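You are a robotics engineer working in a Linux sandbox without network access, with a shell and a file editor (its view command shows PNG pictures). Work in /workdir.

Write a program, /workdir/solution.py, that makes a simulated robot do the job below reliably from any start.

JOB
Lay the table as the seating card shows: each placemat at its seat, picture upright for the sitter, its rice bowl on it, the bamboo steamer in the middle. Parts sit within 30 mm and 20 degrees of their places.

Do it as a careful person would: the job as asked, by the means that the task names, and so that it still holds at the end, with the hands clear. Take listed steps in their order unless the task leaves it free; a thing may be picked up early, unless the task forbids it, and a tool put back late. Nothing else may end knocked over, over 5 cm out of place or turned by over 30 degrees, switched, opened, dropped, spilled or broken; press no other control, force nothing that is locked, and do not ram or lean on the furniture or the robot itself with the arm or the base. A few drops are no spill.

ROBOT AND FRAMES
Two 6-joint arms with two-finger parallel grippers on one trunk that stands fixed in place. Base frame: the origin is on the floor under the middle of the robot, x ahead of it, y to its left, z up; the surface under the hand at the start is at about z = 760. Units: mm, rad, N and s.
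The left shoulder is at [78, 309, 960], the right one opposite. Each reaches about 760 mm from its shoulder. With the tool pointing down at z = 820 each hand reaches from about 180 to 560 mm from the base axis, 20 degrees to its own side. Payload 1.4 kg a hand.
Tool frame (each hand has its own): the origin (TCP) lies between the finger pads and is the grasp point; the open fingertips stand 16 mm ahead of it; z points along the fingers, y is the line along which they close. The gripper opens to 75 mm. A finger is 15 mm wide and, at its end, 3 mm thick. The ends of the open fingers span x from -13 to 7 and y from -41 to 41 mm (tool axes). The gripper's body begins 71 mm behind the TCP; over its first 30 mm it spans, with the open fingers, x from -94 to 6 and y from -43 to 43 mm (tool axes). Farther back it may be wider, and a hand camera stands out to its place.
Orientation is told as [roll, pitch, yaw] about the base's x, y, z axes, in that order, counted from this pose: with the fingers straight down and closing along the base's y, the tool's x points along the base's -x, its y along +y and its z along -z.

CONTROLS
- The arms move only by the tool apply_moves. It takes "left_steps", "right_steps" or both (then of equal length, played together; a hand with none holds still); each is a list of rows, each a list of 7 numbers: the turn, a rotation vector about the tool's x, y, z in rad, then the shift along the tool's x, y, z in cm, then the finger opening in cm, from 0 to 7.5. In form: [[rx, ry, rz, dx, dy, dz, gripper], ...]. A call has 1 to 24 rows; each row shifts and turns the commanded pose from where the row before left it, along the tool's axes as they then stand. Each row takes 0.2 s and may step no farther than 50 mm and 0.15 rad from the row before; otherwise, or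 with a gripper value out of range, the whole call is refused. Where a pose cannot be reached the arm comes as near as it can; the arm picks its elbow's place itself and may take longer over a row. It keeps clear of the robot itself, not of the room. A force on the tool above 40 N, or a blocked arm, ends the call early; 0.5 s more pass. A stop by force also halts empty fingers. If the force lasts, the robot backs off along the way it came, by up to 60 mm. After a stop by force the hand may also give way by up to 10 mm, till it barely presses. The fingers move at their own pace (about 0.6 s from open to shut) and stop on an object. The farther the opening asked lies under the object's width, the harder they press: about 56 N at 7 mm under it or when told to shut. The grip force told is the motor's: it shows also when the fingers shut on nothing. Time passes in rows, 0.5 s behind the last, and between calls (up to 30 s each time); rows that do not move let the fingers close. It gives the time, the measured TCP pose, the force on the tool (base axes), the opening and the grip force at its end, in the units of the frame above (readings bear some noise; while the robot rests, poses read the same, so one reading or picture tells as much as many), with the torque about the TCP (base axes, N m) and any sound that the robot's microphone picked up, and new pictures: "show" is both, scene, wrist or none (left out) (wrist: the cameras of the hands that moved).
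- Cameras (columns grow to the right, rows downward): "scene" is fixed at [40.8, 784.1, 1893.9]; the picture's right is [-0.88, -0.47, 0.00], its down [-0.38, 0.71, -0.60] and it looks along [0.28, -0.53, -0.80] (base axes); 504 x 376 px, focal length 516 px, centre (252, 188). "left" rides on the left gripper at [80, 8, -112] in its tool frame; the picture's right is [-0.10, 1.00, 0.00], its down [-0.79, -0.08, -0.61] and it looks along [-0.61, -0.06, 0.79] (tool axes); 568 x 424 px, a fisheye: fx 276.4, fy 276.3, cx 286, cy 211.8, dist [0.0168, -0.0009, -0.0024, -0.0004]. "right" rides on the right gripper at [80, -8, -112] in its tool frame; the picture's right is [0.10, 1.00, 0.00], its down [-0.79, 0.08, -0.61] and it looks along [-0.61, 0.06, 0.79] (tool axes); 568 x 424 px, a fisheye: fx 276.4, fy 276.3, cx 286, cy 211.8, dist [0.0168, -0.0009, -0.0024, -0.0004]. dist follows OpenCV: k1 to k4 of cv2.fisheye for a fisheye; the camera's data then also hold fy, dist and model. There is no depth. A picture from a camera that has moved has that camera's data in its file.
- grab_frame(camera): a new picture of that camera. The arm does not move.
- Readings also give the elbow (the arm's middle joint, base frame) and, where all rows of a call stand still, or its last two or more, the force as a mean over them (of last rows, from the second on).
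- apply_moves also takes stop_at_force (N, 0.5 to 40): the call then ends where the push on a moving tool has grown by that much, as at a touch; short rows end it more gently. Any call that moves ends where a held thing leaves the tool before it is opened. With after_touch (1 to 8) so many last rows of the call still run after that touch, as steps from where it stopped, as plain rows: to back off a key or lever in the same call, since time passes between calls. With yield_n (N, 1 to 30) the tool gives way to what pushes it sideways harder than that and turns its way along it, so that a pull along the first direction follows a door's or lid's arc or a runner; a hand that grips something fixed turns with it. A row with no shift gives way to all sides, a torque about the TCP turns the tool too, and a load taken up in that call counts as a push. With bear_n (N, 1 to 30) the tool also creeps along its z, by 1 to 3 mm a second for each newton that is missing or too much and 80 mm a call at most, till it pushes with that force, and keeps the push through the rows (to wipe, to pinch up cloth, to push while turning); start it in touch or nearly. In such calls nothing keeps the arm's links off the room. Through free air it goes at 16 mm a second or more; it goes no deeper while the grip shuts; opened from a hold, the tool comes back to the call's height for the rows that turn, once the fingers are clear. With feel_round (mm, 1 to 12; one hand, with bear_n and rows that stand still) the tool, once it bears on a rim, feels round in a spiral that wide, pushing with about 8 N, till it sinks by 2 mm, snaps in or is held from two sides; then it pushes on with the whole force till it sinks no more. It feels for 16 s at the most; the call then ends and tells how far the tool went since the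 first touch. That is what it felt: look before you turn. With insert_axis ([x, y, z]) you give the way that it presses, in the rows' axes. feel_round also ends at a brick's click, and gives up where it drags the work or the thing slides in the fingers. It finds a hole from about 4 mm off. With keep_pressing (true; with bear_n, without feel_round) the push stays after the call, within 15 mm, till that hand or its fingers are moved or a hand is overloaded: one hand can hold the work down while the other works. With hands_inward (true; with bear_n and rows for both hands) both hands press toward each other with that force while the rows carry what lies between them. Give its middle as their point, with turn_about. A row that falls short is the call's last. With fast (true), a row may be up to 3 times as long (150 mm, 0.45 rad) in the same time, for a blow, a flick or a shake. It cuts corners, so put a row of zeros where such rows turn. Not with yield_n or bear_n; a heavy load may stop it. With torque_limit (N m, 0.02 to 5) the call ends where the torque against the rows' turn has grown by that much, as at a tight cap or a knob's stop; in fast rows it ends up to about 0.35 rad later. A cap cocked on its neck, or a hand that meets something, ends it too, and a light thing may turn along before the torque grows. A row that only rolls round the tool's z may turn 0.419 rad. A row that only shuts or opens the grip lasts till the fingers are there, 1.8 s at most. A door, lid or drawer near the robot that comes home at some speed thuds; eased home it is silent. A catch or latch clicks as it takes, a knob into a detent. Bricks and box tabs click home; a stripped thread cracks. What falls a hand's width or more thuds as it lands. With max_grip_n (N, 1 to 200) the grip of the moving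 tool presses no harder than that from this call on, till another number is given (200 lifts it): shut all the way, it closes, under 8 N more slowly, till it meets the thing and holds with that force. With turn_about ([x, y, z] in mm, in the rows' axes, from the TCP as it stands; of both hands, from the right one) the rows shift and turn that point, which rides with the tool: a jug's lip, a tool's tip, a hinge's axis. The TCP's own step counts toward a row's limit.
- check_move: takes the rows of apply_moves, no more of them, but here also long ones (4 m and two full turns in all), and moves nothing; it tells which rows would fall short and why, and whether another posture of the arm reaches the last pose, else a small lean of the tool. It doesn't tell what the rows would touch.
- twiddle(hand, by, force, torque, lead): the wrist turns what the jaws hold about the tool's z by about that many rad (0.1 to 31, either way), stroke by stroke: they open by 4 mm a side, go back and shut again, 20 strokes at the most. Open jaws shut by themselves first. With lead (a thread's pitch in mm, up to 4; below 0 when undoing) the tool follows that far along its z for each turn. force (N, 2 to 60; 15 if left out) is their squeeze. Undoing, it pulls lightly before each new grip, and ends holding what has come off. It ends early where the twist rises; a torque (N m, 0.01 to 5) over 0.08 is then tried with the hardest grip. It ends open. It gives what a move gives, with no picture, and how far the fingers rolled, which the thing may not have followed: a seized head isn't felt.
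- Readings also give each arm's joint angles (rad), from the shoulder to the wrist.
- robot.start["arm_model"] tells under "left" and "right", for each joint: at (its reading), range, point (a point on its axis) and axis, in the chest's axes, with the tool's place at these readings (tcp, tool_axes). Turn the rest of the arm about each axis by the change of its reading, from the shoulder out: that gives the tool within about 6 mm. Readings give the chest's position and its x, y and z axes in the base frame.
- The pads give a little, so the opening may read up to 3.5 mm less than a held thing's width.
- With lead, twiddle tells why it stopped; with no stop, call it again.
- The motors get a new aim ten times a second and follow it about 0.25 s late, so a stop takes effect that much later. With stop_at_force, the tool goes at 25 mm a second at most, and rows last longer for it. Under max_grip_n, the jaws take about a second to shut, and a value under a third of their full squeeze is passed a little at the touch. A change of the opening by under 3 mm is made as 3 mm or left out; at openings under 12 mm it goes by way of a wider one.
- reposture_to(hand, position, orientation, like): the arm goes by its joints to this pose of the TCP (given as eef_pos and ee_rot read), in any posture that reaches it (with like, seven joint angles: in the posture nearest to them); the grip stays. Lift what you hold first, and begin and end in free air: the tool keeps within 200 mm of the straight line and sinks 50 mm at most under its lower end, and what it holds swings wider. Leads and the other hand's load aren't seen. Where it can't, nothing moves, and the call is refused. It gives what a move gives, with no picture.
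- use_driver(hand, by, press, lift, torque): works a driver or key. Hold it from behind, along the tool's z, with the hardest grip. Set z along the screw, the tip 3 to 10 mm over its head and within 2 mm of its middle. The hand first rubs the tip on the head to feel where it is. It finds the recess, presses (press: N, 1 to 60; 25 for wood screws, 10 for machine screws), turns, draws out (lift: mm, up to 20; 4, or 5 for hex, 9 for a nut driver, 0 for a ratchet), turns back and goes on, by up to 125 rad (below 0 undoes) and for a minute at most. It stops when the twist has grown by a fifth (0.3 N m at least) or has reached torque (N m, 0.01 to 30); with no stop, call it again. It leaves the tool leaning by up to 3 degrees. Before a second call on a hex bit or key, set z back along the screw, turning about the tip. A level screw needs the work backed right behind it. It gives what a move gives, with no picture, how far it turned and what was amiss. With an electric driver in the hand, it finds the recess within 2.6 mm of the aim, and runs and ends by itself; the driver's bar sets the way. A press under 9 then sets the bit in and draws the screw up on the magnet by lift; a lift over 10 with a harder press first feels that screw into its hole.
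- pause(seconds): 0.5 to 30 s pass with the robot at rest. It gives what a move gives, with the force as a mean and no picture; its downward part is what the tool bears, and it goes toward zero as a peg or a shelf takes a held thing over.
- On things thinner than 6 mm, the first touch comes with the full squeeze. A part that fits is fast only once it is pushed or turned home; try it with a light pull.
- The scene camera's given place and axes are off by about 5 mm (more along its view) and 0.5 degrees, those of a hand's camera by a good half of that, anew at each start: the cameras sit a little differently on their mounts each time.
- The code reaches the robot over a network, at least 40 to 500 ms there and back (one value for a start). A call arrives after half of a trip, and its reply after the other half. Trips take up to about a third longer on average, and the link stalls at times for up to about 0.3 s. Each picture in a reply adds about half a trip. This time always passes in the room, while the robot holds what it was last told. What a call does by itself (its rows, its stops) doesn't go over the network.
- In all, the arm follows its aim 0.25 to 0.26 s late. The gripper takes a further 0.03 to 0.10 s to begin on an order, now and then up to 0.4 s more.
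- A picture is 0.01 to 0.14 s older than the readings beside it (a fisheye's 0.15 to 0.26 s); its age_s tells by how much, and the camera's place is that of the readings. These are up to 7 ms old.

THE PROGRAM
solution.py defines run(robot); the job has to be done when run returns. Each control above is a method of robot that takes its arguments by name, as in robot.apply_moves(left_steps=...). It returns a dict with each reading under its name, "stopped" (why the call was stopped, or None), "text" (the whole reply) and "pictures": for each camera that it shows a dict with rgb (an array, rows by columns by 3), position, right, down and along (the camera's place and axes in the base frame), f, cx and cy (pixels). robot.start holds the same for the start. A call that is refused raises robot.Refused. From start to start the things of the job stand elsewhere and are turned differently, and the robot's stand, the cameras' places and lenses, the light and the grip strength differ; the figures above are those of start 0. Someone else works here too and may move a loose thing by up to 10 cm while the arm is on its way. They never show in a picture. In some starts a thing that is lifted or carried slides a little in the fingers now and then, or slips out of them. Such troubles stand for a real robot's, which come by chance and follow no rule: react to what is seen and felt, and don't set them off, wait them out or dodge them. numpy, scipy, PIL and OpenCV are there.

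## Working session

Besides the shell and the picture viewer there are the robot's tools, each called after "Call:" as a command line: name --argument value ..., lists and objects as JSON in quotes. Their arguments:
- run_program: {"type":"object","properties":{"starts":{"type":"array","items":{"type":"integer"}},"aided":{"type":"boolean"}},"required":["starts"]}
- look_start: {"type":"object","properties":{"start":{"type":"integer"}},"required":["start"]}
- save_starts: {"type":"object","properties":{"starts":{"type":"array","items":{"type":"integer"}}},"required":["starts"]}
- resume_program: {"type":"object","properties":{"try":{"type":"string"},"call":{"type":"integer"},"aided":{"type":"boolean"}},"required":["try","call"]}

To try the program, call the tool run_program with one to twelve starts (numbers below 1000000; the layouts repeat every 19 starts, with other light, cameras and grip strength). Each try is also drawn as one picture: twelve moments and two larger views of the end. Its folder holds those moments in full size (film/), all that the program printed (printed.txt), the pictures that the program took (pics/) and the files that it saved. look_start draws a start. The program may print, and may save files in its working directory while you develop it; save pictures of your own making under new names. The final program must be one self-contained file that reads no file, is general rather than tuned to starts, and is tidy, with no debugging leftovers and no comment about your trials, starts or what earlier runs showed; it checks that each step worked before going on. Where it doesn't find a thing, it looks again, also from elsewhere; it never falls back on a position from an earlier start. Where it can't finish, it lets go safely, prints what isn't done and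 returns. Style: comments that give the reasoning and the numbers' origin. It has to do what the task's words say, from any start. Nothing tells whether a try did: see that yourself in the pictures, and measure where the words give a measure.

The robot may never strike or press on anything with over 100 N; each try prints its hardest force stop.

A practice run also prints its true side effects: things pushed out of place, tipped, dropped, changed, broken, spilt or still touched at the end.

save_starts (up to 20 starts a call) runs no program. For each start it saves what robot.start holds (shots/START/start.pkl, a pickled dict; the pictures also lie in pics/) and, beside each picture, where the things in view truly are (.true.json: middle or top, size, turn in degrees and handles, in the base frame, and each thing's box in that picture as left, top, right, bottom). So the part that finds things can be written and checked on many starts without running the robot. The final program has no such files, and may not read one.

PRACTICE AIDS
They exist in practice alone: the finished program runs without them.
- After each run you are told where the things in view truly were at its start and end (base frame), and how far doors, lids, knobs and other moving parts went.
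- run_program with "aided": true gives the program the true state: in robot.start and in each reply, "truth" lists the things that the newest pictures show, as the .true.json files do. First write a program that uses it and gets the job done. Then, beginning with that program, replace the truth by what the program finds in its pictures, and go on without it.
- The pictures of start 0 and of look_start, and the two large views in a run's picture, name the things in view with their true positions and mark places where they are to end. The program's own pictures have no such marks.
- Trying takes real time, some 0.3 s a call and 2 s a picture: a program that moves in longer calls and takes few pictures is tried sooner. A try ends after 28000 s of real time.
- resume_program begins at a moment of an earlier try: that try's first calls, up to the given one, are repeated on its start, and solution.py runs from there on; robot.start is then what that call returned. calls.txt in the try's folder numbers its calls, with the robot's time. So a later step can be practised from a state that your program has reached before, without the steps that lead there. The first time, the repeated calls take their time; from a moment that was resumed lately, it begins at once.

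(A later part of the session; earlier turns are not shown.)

```bash
cd /workdir; ls; wc -l dev/src/*; cat dev/build.sh
```

```text
dev
pics
runs
shots
solution.py
start0
   61 dev/src/p1_base.py
  188 dev/src/p2_view.py
  309 dev/src/p3_find.py
  154 dev/src/p4_arm.py
  190 dev/src/p5_scene.py
  304 dev/src/p6_acts.py
  156 dev/src/p7_look.py
  376 dev/src/p8_job.py
 1738 total
cd /workdir/dev; cat src/p*.py "$@" > ../solution.py
```

```bash
cd /workdir; cat dev/src/p1* dev/src/p2*
```

```text
import cv2
import numpy as np
from scipy.optimize import least_squares, linear_sum_assignment
from scipy.sparse import coo_matrix
from scipy.sparse.csgraph import dijkstra
from scipy.spatial.transform import Rotation

TOP = 760.0                      # height of the table top
TABLE_SIZE = (700.0, 1240.0)     # depth and width as measured; its place is fitted in every run
MAT_R, MAT_H = 85.0, 4.0         # sizes of the things, mm
BOWL_R, BOWL_H = 57.0, 58.0
STEAMER_R, STEAMER_H = 88.0, 52.0
PLATE_X, PLATE_Y, PLATE_Z = 165.0, 410.0, 842.0     # the plate that carries the arms
SIDE = {"left": 1, "right": -1}
UP = np.array([0.0, 0.0, 1.0])
QUARTER = np.pi / 2


def norm(v):
    return np.linalg.norm(v, axis=-1)


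def dot(a, b):
    return (a * b).sum(-1)


def unit(v):
    return v / (norm(v)[..., None] + 1e-9)


def towards(angle):
    return np.stack([np.cos(angle), np.sin(angle)], -1)


def bearing(v):
    return np.arctan2(v[..., 1], v[..., 0])


def wrap(angle):
    return (angle + np.pi) % (2 * np.pi) - np.pi


def at_height(xy, z):
    xy = np.asarray(xy, float)
    return np.concatenate([xy, np.broadcast_to(z, xy.shape[:-1])[..., None]], -1)


def turn(rotvec):
    return Rotation.from_rotvec(rotvec).as_matrix()


def spin(xy, angle):
    c, s = np.cos(angle), np.sin(angle)
    return np.asarray(xy) @ np.array([[c, s], [-s, c]])


def segment_distance(xy, a, b):
    share = np.clip(dot(xy - a, b - a) / (dot(b - a, b - a) + 1e-9), 0, 1)
    return norm(xy - a - share[..., None] * (b - a))


# ---------------------------------------------------------------- pictures and the table

# Outline of the open left hand in its own picture, with 8 px to spare; the right is its mirror image.
HAND_OUTLINE = np.array([(212, 168), (232, 172), (236, 290), (352, 285), (344, 160), (366, 158), (392, 192),
                         (462, 245), (487, 302), (440, 365), (432, 400), (410, 424), (190, 424), (160, 395),
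                         (158, 360), (108, 305), (140, 243), (190, 200)])
CORNERS = np.array([(1, 1), (1, -1), (-1, -1), (-1, 1)]) / 2


def side_planes(corners, eye):
    """For each side of a rectangle its ends as seen from the eye, and the normal of their plane, pointing outward."""
    first, second = corners - eye, np.roll(corners, -1, 0) - eye
    return unit(first), unit(second), -unit(np.cross(first, second))


class Table:
    """The top as a rectangle: middle, turn, depth (away from the robot) and width."""

    def __init__(self, values):
        self.values = np.array(values, float)
        self.middle, self.yaw, self.size = self.values[:2], self.values[2], self.values[3:]

    def to_base(self, local):
        return self.middle + spin(local, self.yaw)

    def margin(self, xy):
        """How far inside the nearest edge a point lies."""
        return (self.size / 2 - np.abs(spin(xy - self.middle, -self.yaw))).min(-1)

    def edge_planes(self, eye):
        return side_planes(at_height(self.to_base(CORNERS * self.size), TOP), eye)


class View:
    """One picture and the camera's pose.

    A hand camera's pose as told is off by some degrees about the fingertips. Most of that stays the same
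    in the tool's axes (the arm's bias); the rest (change) is fitted to the table's edges in each picture.
    """

    def __init__(self, picture, arm=None):
        self.rgb = np.asarray(picture["rgb"], np.float32)
        self.told = (np.array(picture["position"], float),
                     np.array([picture["right"], picture["down"], picture["along"]], float))
        hand = self.hand = arm and arm.hand
        self.pivot, self.frame, self.bias = (arm.pos, arm.rot.T, arm.bias) if arm else (*self.told, np.zeros(6))
        self.doubt = np.repeat([3.5, 0.012] if arm else [5.0, 0.008], 3)     # mm and rad
        self.shift_pose(np.zeros(6))
        self.focal = np.array([picture["f"], picture.get("fy", picture["f"])])
        self.centre = np.array([picture["cx"], picture["cy"]])
        self.dist = picture["dist"] if hand else (1 / 3, 2 / 15, 17 / 315, 62 / 2835)     # a pinhole: the series of tan
        height, width = self.rgb.shape[:2]
        rows, columns = np.indices((height, width))
        self.clear = (np.hypot(columns - self.centre[0], rows - self.centre[1]) < 304).astype(np.uint8)   # lens's rim
        self.clear[:2] = self.clear[-2:] = self.clear[:, :2] = self.clear[:, -2:] = 0
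        if hand:
            outline = HAND_OUTLINE if hand == "left" else HAND_OUTLINE * (-1, 1) + (width, 0)
            cv2.fillPoly(self.clear, [outline.astype(np.int32)], 0)
        # The wood is far redder than anything on or around it, in light and in shade.
        soft = cv2.GaussianBlur(self.rgb, (0, 0), 0.8)
        red = (soft[..., 0] - soft[..., 1]) / (soft[..., 0] + 15)
        reddish = red[(red > 0.38) & (self.clear > 0)]
        self.wood = red / (np.median(reddish) if len(reddish) > 500 else 0.53)
        self.edges = {}

    def bend(self, angle):
        return 1 + sum(k * angle ** (2 * i + 2) for i, k in enumerate(self.dist))

    def project(self, points):
        q = (points - self.eye) @ self.axes.T
        angle = np.minimum(np.arctan2(norm(q[..., :2]), q[..., 2]), 1.4)
        return self.centre + self.focal * unit(q[..., :2]) * (angle * self.bend(angle))[..., None]

    def own_rays(self, pixels):
        """Unit rays in the camera's own axes."""
        q = (pixels - self.centre) / self.focal
        angle = norm(q)
        for _ in range(5):
            angle = norm(q) / self.bend(angle)
        return at_height(unit(q) * np.sin(angle)[..., None], np.cos(angle))

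    def sample(self, image, points):
        """The image's values where these points (rows by columns by 3) show."""
        pixels = self.project(points).astype(np.float32)
        return cv2.remap(image, pixels[..., 0], pixels[..., 1], cv2.INTER_LINEAR)

    def shift_pose(self, change):
        shift, swing = (self.bias + change).reshape(2, 3) @ self.frame
        self.change, rot = change, turn(swing)
        self.eye, self.axes = self.pivot + rot @ (self.told[0] - self.pivot) + shift, self.told[1] @ rot.T

    def red_patches(self):
        """Masks of the larger patches that are about as red as the wood, the largest first."""
        mask = cv2.morphologyEx((self.wood > 0.55).astype(np.uint8), cv2.MORPH_OPEN, np.ones((3, 3)))
        _, labels, stats, _ = cv2.connectedComponentsWithStats(mask * self.clear, connectivity=4)
        areas = stats[1:, cv2.CC_STAT_AREA]
        return [(labels == 1 + i).astype(np.uint8) for i in np.argsort(-areas) if areas[i] > 1000]

    def border_of(self, mask):
        """Points on the sharp border of a red patch, to a part of a pixel, and the way inward at each."""
        border = (mask > cv2.erode(mask, np.ones((3, 3)))) & (cv2.erode(self.clear, np.ones((5, 5))) > 0)
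        soft = cv2.GaussianBlur(self.wood, (0, 0), 1.0)
        slope = np.stack(np.gradient(soft)[::-1], -1)[border]
        sharp = norm(slope) > 0.08                  # the border of a glare is much softer than an edge
        slope, pixels, level = slope[sharp], np.argwhere(border)[sharp, ::-1], soft[border][sharp]
        return pixels + slope * ((0.5 - level) / norm(slope) ** 2)[:, None], unit(slope)

    def find_edges(self, table, slack):
        """Collect rays along each edge of the table, within slack (rad) of where it is expected."""
        self.edges = {}
        patches = self.red_patches()
        if not patches:
            return
        pixels, inward = self.border_of(patches[0])
        own = self.own_rays(pixels)
        rays = own @ self.axes
        outward = unit(self.own_rays(pixels - inward) @ self.axes - rays)
        crossing = self.eye + rays * ((PLATE_Z - self.eye[2]) / np.minimum(rays[:, 2], -1e-3))[:, None]
        outward[(crossing[:, 0] < PLATE_X + 12) & (np.abs(crossing[:, 1]) < PLATE_Y + 20)] = 0   # the plate's edge
        rng = np.random.default_rng(0)
        for edge, (first, second, normal) in enumerate(zip(*table.edge_planes(self.eye))):
            near = ((np.abs(rays @ normal) < slack) & (outward @ normal > 0.9)
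                    & (np.cross(rays, first) @ normal > -slack) & (np.cross(second, rays) @ normal > -slack))
            if near.sum() < 25 or normal[2] < -0.12:      # seen from outside, the top's side passes for the top
                continue
            pairs = rays[near][rng.integers(near.sum(), size=(2, 150))]
            trials = unit(np.cross(*pairs))
            trials = (trials * np.sign(trials @ normal)[:, None])[np.abs(trials @ normal) > np.cos(slack)]
            if not len(trials):
                continue
            off = rays[near] @ trials.T * self.focal[0]
            # An edge has no wood beyond it: that tells it from the foot of the card.
            best = ((np.abs(off) < 0.8).sum(0) - (off > 3).sum(0)).argmax()
            on = np.abs(off[:, best]) < 1.0
            if on.sum() >= 25:
                # Two points stand for the line: the means of its halves.
                line = own[near][on]
                order = (line @ self.axes @ (second - first)).argsort()
                self.edges[edge] = unit(np.array([half.mean(0) for half in np.array_split(line[order], 2)]))

    def misfit(self, table):
        """Distances of the found edges from the table's, in units of their error (a third of a pixel)."""
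        normals = table.edge_planes(self.eye)[2]
        return {edge: rays @ self.axes @ normals[edge] * self.focal[0] * 3 for edge, rays in self.edges.items()}

    def strain(self, table):
        return sum(part @ part for part in [self.change / self.doubt, *self.misfit(table).values()])

    def strain_without(self, edge, table):
        def misfits(x):
            self.shift_pose(x * self.doubt)
            return np.concatenate([x] + [part for other, part in self.misfit(table).items() if other != edge])

        return least_squares(misfits, np.zeros(6), method="lm").cost


def fit_views(views, table=None):
    """Correct the views' poses by the table's edges. If the table isn't given, find it and the arms' biases too."""
    unknown = table is None

    def apply(x):
        # Each number counts in units of its doubt. The table is looked for in front of the robot.
        for view, change in zip(views, x[:6 * len(views)].reshape(-1, 6)):
            if unknown and view.hand:
                view.bias = x[-12:].reshape(2, 6)[int(view.hand == "left")] * np.repeat([3.0, 0.05], 3)
            view.shift_pose(change * view.doubt)
        return Table([535, 0, 0, *TABLE_SIZE] + x[-17:-12] * [100, 100, 0.2, 3, 3]) if unknown else table

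    def misfits(x):
        fitted = apply(x)
        return np.concatenate([x] + [part for view in views for part in view.misfit(fitted).values()])

    x = np.zeros(6 * len(views) + 17 * unknown)
    for slack in (0.2, 0.08, 0.04) if unknown else (0.06, 0.025):
        fitted = apply(x)
        for view in views:
            view.find_edges(fitted, slack)
        # Drop what can't be an edge: the one whose loss helps most, while the view fits badly.
        while True:
            x = least_squares(misfits, x, method="lm", max_nfev=8 * len(x)).x
            fitted = apply(x)
            worst = max(views, key=lambda view: view.strain(fitted))
            if worst.strain(fitted) < 22 or not worst.edges:
                break
            del worst.edges[min(worst.edges, key=lambda edge: worst.strain_without(edge, fitted))]
    return fitted
```

```bash
cd /workdir; cat dev/src/p3*
```

```text
# ---------------------------------------------------------------- finding the card

# The card as measured: its size, the lean of its face, and the plan of the table on that face
# (scale, and its middle to the right of and above the middle of the foot).
CARD_WIDTH, CARD_DEPTH, CARD_H, CARD_LEAN = 340.0, 124.0, 230.0, np.radians(25.3)
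PLAN_SCALE, PLAN_MIDDLE = 0.2368, np.array([-10.8, 162.0])


class Card:
    """The card, by the middle of its footprint and the way that its back points."""

    def __init__(self, xy, yaw):
        self.xy, self.yaw = np.array(xy, float), yaw
        self.back, self.left = towards(yaw), towards(yaw + QUARTER)
        self.foot = self.xy - CARD_DEPTH / 2 * self.back
        self.axes = np.array([at_height(-self.left, 0.0), at_height(np.sin(CARD_LEAN) * self.back, np.cos(CARD_LEAN))])

    def gap(self, xy):
        beyond = np.abs(spin(xy - self.xy, -self.yaw)) - (CARD_DEPTH / 2, CARD_WIDTH / 2)
        return norm(np.maximum(beyond, 0)) + np.minimum(beyond.max(-1), 0)

    def on_plan(self, local):
        """Where the plan shows points of the table, given in the table's own axes."""
        return at_height(self.foot, TOP) + (PLAN_MIDDLE + PLAN_SCALE * spin(local, QUARTER)) @ self.axes

    def off_outline(self, view, own_rays):
        """By how many pixels these rays pass outside each side of the plan."""
        return own_rays @ view.axes @ side_planes(self.on_plan(CORNERS * TABLE_SIZE), view.eye)[2].T * view.focal[0]


def find_card(view, table):
    """The card, from the outline of its orange plan, or None. The view's pose is corrected with it."""
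    start = view.change
    for patch in view.red_patches()[:5]:
        cv2.drawContours(patch, cv2.findContours(patch, cv2.RETR_EXTERNAL, cv2.CHAIN_APPROX_NONE)[0], -1, 1, -1)
        own = view.own_rays(view.border_of(patch)[0])[::2]
        view.shift_pose(start)
        # The patch's size tells roughly how far off it is.
        far = PLAN_SCALE * view.focal[0] * np.sqrt(0.8 * np.prod(TABLE_SIZE) / patch.sum())
        guess = view.eye + far * view.own_rays(np.argwhere(patch).mean(0)[::-1]) @ view.axes
        if len(own) < 80 or table.margin(guess[:2]) < -150:
            continue

        def misfits(x, scale):
            view.shift_pose(x[:6] * view.doubt)
            off = Card(x[6:8], x[8]).off_outline(view, own).max(1)
            # Where a picture or a label touches the outline, the border strays: the logarithm disregards that.
            return np.concatenate([x[:6], np.sign(off) * np.sqrt(np.log1p((off / scale) ** 2)),
                                   *view.misfit(table).values()])

        x = np.r_[start / view.doubt, guess[:2], table.yaw]
        for scale in (15, 3, 0.7):
            x = least_squares(misfits, x, args=(scale,), method="lm", max_nfev=200).x
        misfits(x, 1)
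        card = Card(x[6:8], x[8])
        on = np.abs(card.off_outline(view, own)) < 1
        if on.any(1).mean() > 0.55 and on.sum(0).min() > 8 and view.strain(table) < 60 and table.margin(card.xy) > 0:
            return card
    view.shift_pose(start)
    return None


# ---------------------------------------------------------------- finding round things

SIZES = {"mat": (MAT_R, MAT_H), "bowl": (BOWL_R, BOWL_H), "steamer": (STEAMER_R, STEAMER_H)}
SIGHT = 760.0                    # farther from a hand camera, a pixel covers too much of the table
AROUND = np.arange(120) * np.pi / 60
RADII = np.arange(6.0, 77.0, 5.0)        # where a mat's picture is compared
# The legend under the plan, in the plan's own millimetres: its row, the first mat, the pitch, a mat's radius,
# and the way from a mat to its bowl.
LEGEND_X, LEGEND_Y, LEGEND_WIDTH, LEGEND_R, LEGEND_BOWL = -498.0, 572.0, 1380.0, 57.0, np.array([-2.0, -124.0])


class Thing:
    def __init__(self, kind, xy, view, shown):
        self.kind, self.xy = kind, xy
        self.radius, self.height = SIZES[kind]
        # The error of its place grows with the distance, and as less of its rim is shown.
        self.doubt = 3 + max(norm(at_height(xy, TOP) - view.eye) - 420, 0) / 20 + 14 * (1 - shown)
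        self.seat = None         # of a mat: the seat that shows its picture, once that is known
        self.askew = None        # of a mat: how far it has yet to turn
        self.below = []          # of a mat: the mats that it lies on
        self.bite = 0.0          # of a mat: how much nearer to its rim than usual it is pressed to peel it
        self.waits_for = None    # of a mat: the mat that it has made way for
        self.tints = []          # of a bowl: the colour of its outside, from each view that showed it
        self.buns = np.zeros((0, 2))     # of the steamer: light spots in it, from its middle
        self.fresh = False       # seen well since a hand last touched anything
        self.done = False        # has been found in its place
        self.miss = np.zeros(2)  # how far from its aim it came to stand when it was last set in its place


class Seat:
    def __init__(self, xy, picture):
        self.xy, self.picture = xy, picture
        self.tint = None         # of its bowl


def weighted_sums(image, weights):
    return cv2.filter2D(image.astype(np.float32), -1, weights, borderType=cv2.BORDER_CONSTANT)


class Flat:
    """A picture laid out on a square grid. locate() tells where a point of the grid lies in the room."""

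    def __init__(self, view, low, high, cell, locate):
        self.low, self.cell = np.array(low), cell
        self.xy = np.stack(np.meshgrid(*(np.arange(a, b, cell) for a, b in zip(low, high)), indexing="ij"), -1)
        points = locate(self.xy)
        self.rgb, self.wood = view.sample(view.rgb, points), view.sample(view.wood, points)
        self.seen = (view.sample(view.clear, points) > 0) & (norm(points - view.eye) < SIGHT)
        # Edges, one cell wide, as complex numbers with twice their angle, so that light-dark and dark-light
        # count alike, and with a size that levels off, so that a faint edge counts nearly as much as a strong one.
        along_x, along_y = np.gradient(cv2.GaussianBlur(np.sqrt(self.rgb), (0, 0), 0.7), axis=(0, 1))
        twice = ((along_x + 1j * along_y) ** 2).sum(-1)
        size, across = np.abs(twice), cell * towards(np.angle(twice) / 2)
        crest = size > np.maximum(self.at(size, self.xy + across), self.at(size, self.xy - across))
        self.edge = crest * self.seen * twice / (size + 0.15)

    def at(self, image, xy):
        index = ((xy - self.low) / self.cell).astype(np.float32).reshape(-1, xy.shape[-2], 2)
        values = cv2.remap(image.astype(np.float32), index[..., 1], index[..., 0], cv2.INTER_LINEAR)
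        return values.reshape(xy.shape[:-1] + image.shape[2:])

    def offsets(self, radius):
        steps = self.cell * np.arange(-int(radius / self.cell) - 3, int(radius / self.cell) + 4)
        return np.stack(np.meshgrid(steps, steps, indexing="ij"), -1)

    def disc_share(self, mask, radius):
        """For every cell, the share of the disc round it that lies in the mask."""
        disc = norm(self.offsets(radius)) < radius
        return weighted_sums(mask, disc / disc.sum())

    def ring_merit(self, radius, mask):
        """For every cell, the share of the ring round it that runs along edges, less a fifth of its share in the mask."""
        offsets = self.offsets(radius)
        ring, twice = np.exp(-((norm(offsets) - radius) / (1.4 * self.cell)) ** 2), 2 * bearing(offsets)
        along = (weighted_sums(self.edge.real * mask, ring * np.cos(twice))
                 + weighted_sums(self.edge.imag * mask, ring * np.sin(twice)))
        return along * self.cell / (2 * np.pi * radius) - 0.2 * weighted_sums(mask, ring / ring.sum())

    def on_ring(self, xy, radius, mask, width=1.2):
        """The edge cells in the mask: their offsets from xy, and how well each fits the ring."""
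        cells = mask & (np.abs(self.edge) > 0.1)
        offsets = self.xy[cells] - xy
        along = np.maximum((self.edge[cells] * np.exp(-2j * bearing(offsets))).real - 0.1, 0)
        return offsets, along * np.exp(-((norm(offsets) - radius) / (width * self.cell)) ** 2)

    def best_ring(self, merit, radius, mask):
        """Middle and radius of the ring with the best merit, fitted to its edge cells."""
        xy, grown = self.xy[np.unravel_index(merit.argmax(), merit.shape)], 0.0
        for width in (2.0, 1.6, 1.2, 1.2):
            offsets, weights = self.on_ring(xy, radius + grown, mask, width)
            rows = np.c_[unit(offsets), np.ones(len(offsets))]
            # A short arc can't tell its radius, so that is held to the known one as by ten cells.
            step = np.linalg.solve((rows.T * weights) @ rows + np.diag([1, 1, 10]),
                                   (rows.T * weights) @ (norm(offsets) - radius))
            xy, grown = xy + step[:2], step[2]
        return xy, radius + grown

    def rim_share(self, xy, radius, mask):
        return self.at(mask, xy + radius * towards(AROUND)).mean()

    def picture(self, xy, mask, scale=1.0, blur=0.1, angle=0.0):
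        """The colours on rings round xy, smoothed within the mask, and how much each counts."""
        rings = xy + scale * RADII[:, None, None] * towards(AROUND + angle)
        weight, rgb = (cv2.GaussianBlur(image.astype(np.float32), (0, 0), blur / self.cell)
                       for image in (mask, self.rgb * mask[..., None]))
        return (self.at(rgb / (weight[..., None] + 1e-6), rings),
                (self.at(weight, rings) > 0.8) * RADII[:, None] / (RADII.sum() * len(AROUND)))


def compare(colours, weights, picture):
    """How unlike a picture these colours are at the best, and by what angle they are turned against it."""
    turned = np.stack([np.roll(picture, shift, 1) for shift in range(len(AROUND))])
    own, mixed, other = ((weights[..., None] * a * b).sum((-3, -2)) + 1e-9
                         for a, b in ((colours, colours), (colours, turned), (turned, turned)))
    # The light differs freely, its colour by a tenth at the most.
    gain = mixed.sum(1, keepdims=True) / other.sum(1, keepdims=True)
    gain = np.clip(mixed / other, 0.9 * gain, 1.1 * gain)
    unlike = np.sqrt(np.maximum((own - 2 * gain * mixed + gain ** 2 * other).sum(1), 0) / own.sum())
    return unlike.min(), wrap(AROUND[unlike.argmin()])


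def tint_of(rgb):
    """A colour apart from its brightness."""
    return np.median(rgb / (rgb.sum(-1, keepdims=True) + 1), 0)


def read_card(view, card, table):
    """The seats and the steamer's place, or None if the picture doesn't show all of that clearly."""
    flat = Flat(view, (-600, -780), (400, 680), 4.0, card.on_plan)
    on_plan = (np.abs(flat.xy) < np.array(TABLE_SIZE) / 2 - 20).all(-1)
    merit = flat.ring_merit(MAT_R, flat.seen) * on_plan
    spots = []
    while merit.max() > 0.17:
        spots.append(flat.best_ring(merit, MAT_R, on_plan)[0])
        merit[norm(flat.xy - spots[-1]) < 2 * MAT_R] = 0
    if len(spots) < 2 or not flat.seen[on_plan].all():
        return None
    middle = spots.pop(norm(np.array(spots)).argmin())
    seats = [Seat(table.to_base(xy), flat.picture(xy, flat.seen, angle=-table.yaw)[0]) for xy in spots]
    cells = [np.array([LEGEND_X, LEGEND_Y - i * LEGEND_WIDTH / len(seats)]) for i in range(len(seats))]
    shown = [flat.picture(xy, flat.seen, LEGEND_R / MAT_R) for xy in cells]
    unlike = np.array([[compare(*icon, seat.picture)[0] for icon in shown] for seat in seats])
    DBG("card", np.array(spots).ravel(), middle, (100 * unlike).min(1))
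    for seat, row, i in zip(seats, unlike, linear_sum_assignment(unlike)[1]):
        bowl = cells[i] + LEGEND_BOWL + 15 * towards(AROUND)
        if row[i] > 0.16 or shown[i][1].sum() < 0.9 or flat.at(flat.seen, bowl).min() < 1:
            return None
        tint = tint_of(flat.at(flat.rgb, bowl))
        alike = [other.tint for other in seats if other.tint is not None and norm(other.tint - tint) < 0.05]
        seat.tint = alike[0] if alike else tint
    return seats, table.to_base(middle)


def hidden(view, points, things, card):
    """Which of these points lie behind the tall things or the card."""
    gaps = [np.ones(points.shape[:-1])]
    for rise in (2, 12, 24, 36, 48, 60, 120, 200):
        share = np.maximum(TOP + rise - points[..., 2], 0) / (view.eye[2] - points[..., 2])
        xy = points[..., :2] + share[..., None] * (view.eye - points)[..., :2]
        # A bowl widens from a foot of 30 mm.
        gaps += [norm(xy - t.xy) - 5 - (min(t.radius, 30 + 0.8 * rise) if t.kind == "bowl" else t.radius)
                 for t in things if rise <= 60]
        gaps += [card.gap(xy) - 8] if card else []
    return np.min(gaps, 0) < 0


def lay_flat(view, table, height):
    reach = np.abs(spin(table.size / 2 * [(1, 1), (1, -1)], table.yaw)).max(0)
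    return Flat(view, table.middle - reach, table.middle + reach, 2.0, lambda xy: at_height(xy, TOP + height))


def find_tall(view, table, card):
    """The bowls and the steamer, by their rims: a bowl is pale inside, the steamer tan."""
    found = []
    for kind in ("steamer", "bowl"):
        radius, height = SIZES[kind]
        flat = lay_flat(view, table, height)
        red, green, blue = np.moveaxis(flat.rgb, -1, 0)
        pale = flat.rgb.max(-1) - flat.rgb.min(-1) < 0.25 * flat.rgb.max(-1)
        right = pale if kind == "bowl" else (flat.wood < 0.8) & (blue < 0.72 * green) & (green < red)
        inside = flat.disc_share(flat.seen, radius - 4) + 1e-3
        merit = flat.ring_merit(radius, flat.seen)
        merit *= ((flat.disc_share(right & flat.seen, radius - 4) / inside > (0.93 if kind == "bowl" else 0.45))
                  & (inside > 0.4) & (table.margin(flat.xy) > 25))
        merit *= card.gap(flat.xy) > radius - 15 if card else 1
        for thing in found:
            merit[norm(flat.xy - thing.xy) < thing.radius + radius - 15] = 0
        while merit.max() > 0.2:
            xy = flat.best_ring(merit, radius, flat.seen)[0]
            merit[norm(flat.xy - xy) < 2 * radius - 15] = 0
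            thing = Thing(kind, xy, view, flat.rim_share(xy, radius, flat.seen))
            found.append(thing)
            if kind == "steamer":
                light = flat.seen & (norm(flat.xy - xy) < radius - 10) & (blue > 0.72 * green)
                thing.buns = flat.xy[cv2.erode(light.astype(np.uint8), np.ones((3, 3))) > 0] - xy
            elif norm(view.eye[:2] - xy) - radius > 0.75 * (view.eye[2] - TOP - height):
                # Seen this much from the side, the outside shows under the near rim.
                near = bearing(view.eye[:2] - xy) + np.linspace(-0.5, 0.5, 11)
                wall = at_height(xy + (radius - 5) * towards(near), TOP + height - 17)[None]
                if view.sample(view.clear, wall).all():
                    thing.tints = [tint_of(view.sample(view.rgb, wall)[0])]
    return found


def find_mats(view, table, card, tall, seats):
    """The mats by their rims, also those that peep out from under others; their order; their pictures."""
    flat = lay_flat(view, table, MAT_H)
    rows, columns = np.nonzero(flat.seen & (table.margin(flat.xy) > 4))
    free = np.zeros_like(flat.seen)
    free[rows, columns] = ~hidden(view, at_height(flat.xy[rows, columns], TOP + MAT_H), tall, card)
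    inside = flat.disc_share(free, MAT_R - 4)
    possible = (inside > 0.15) & (flat.disc_share(free & (flat.wood > 0.8), MAT_R - 4) < 0.02 + 0.15 * inside)
    possible &= table.margin(flat.xy) > 60
    mats, radii, unexplained = [], {}, free.copy()
    while len(mats) < len(seats):
        merit = flat.ring_merit(MAT_R + 0.5, unexplained) * possible
        if merit.max() < 0.07:
            break
        xy, radius = flat.best_ring(merit, MAT_R + 0.5, unexplained)
        mat = Thing("mat", xy, view, flat.rim_share(xy, MAT_R, free))
        mats.append(mat)
        radii[mat] = radius
        # Its own side shows too, towards the camera.
        side = (view.eye[:2] - xy) * MAT_H / (view.eye[2] - TOP)
        unexplained &= segment_distance(flat.xy, xy, xy + side) > radius + 2.5

    def rim_within(mat, other):
        return flat.on_ring(mat.xy, radii[mat], free & (norm(flat.xy - other.xy) < radii[other] - 3))[1].sum()

    # Of two that overlap, the upper is the one whose rim shows inside the other, by some cells.
    for mat in mats:
        mat.below = [other for other in mats if other is not mat and norm(mat.xy - other.xy) < 2 * MAT_R - 4
                     and rim_within(mat, other) > rim_within(other, mat) + 4]
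    for mat in mats:
        mask = free & (norm(flat.xy - mat.xy) < MAT_R - 1)
        for upper in mats:
            if mat in upper.below:
                mask &= norm(flat.xy - upper.xy) > MAT_R + 5
        colours, weights = flat.picture(mat.xy, mask, blur=4.0)
        fits = sorted((*compare(colours, weights, seat.picture), i) for i, seat in enumerate(seats))
        if weights.sum() > 0.25 and fits[0][0] < min(0.2, 0.75 * fits[1][0]):
            mat.seat, mat.askew = seats[fits[0][2]], -fits[0][1] if weights.sum() > 0.55 else None
    for mat in mats:
        # One that lies on others is nearer to the camera than the grid.
        levels = bool(mat.below) + any(lower.below for lower in mat.below)
        mat.xy += (view.eye[:2] - mat.xy) * levels * MAT_H / (view.eye[2] - TOP)
    return mats
```

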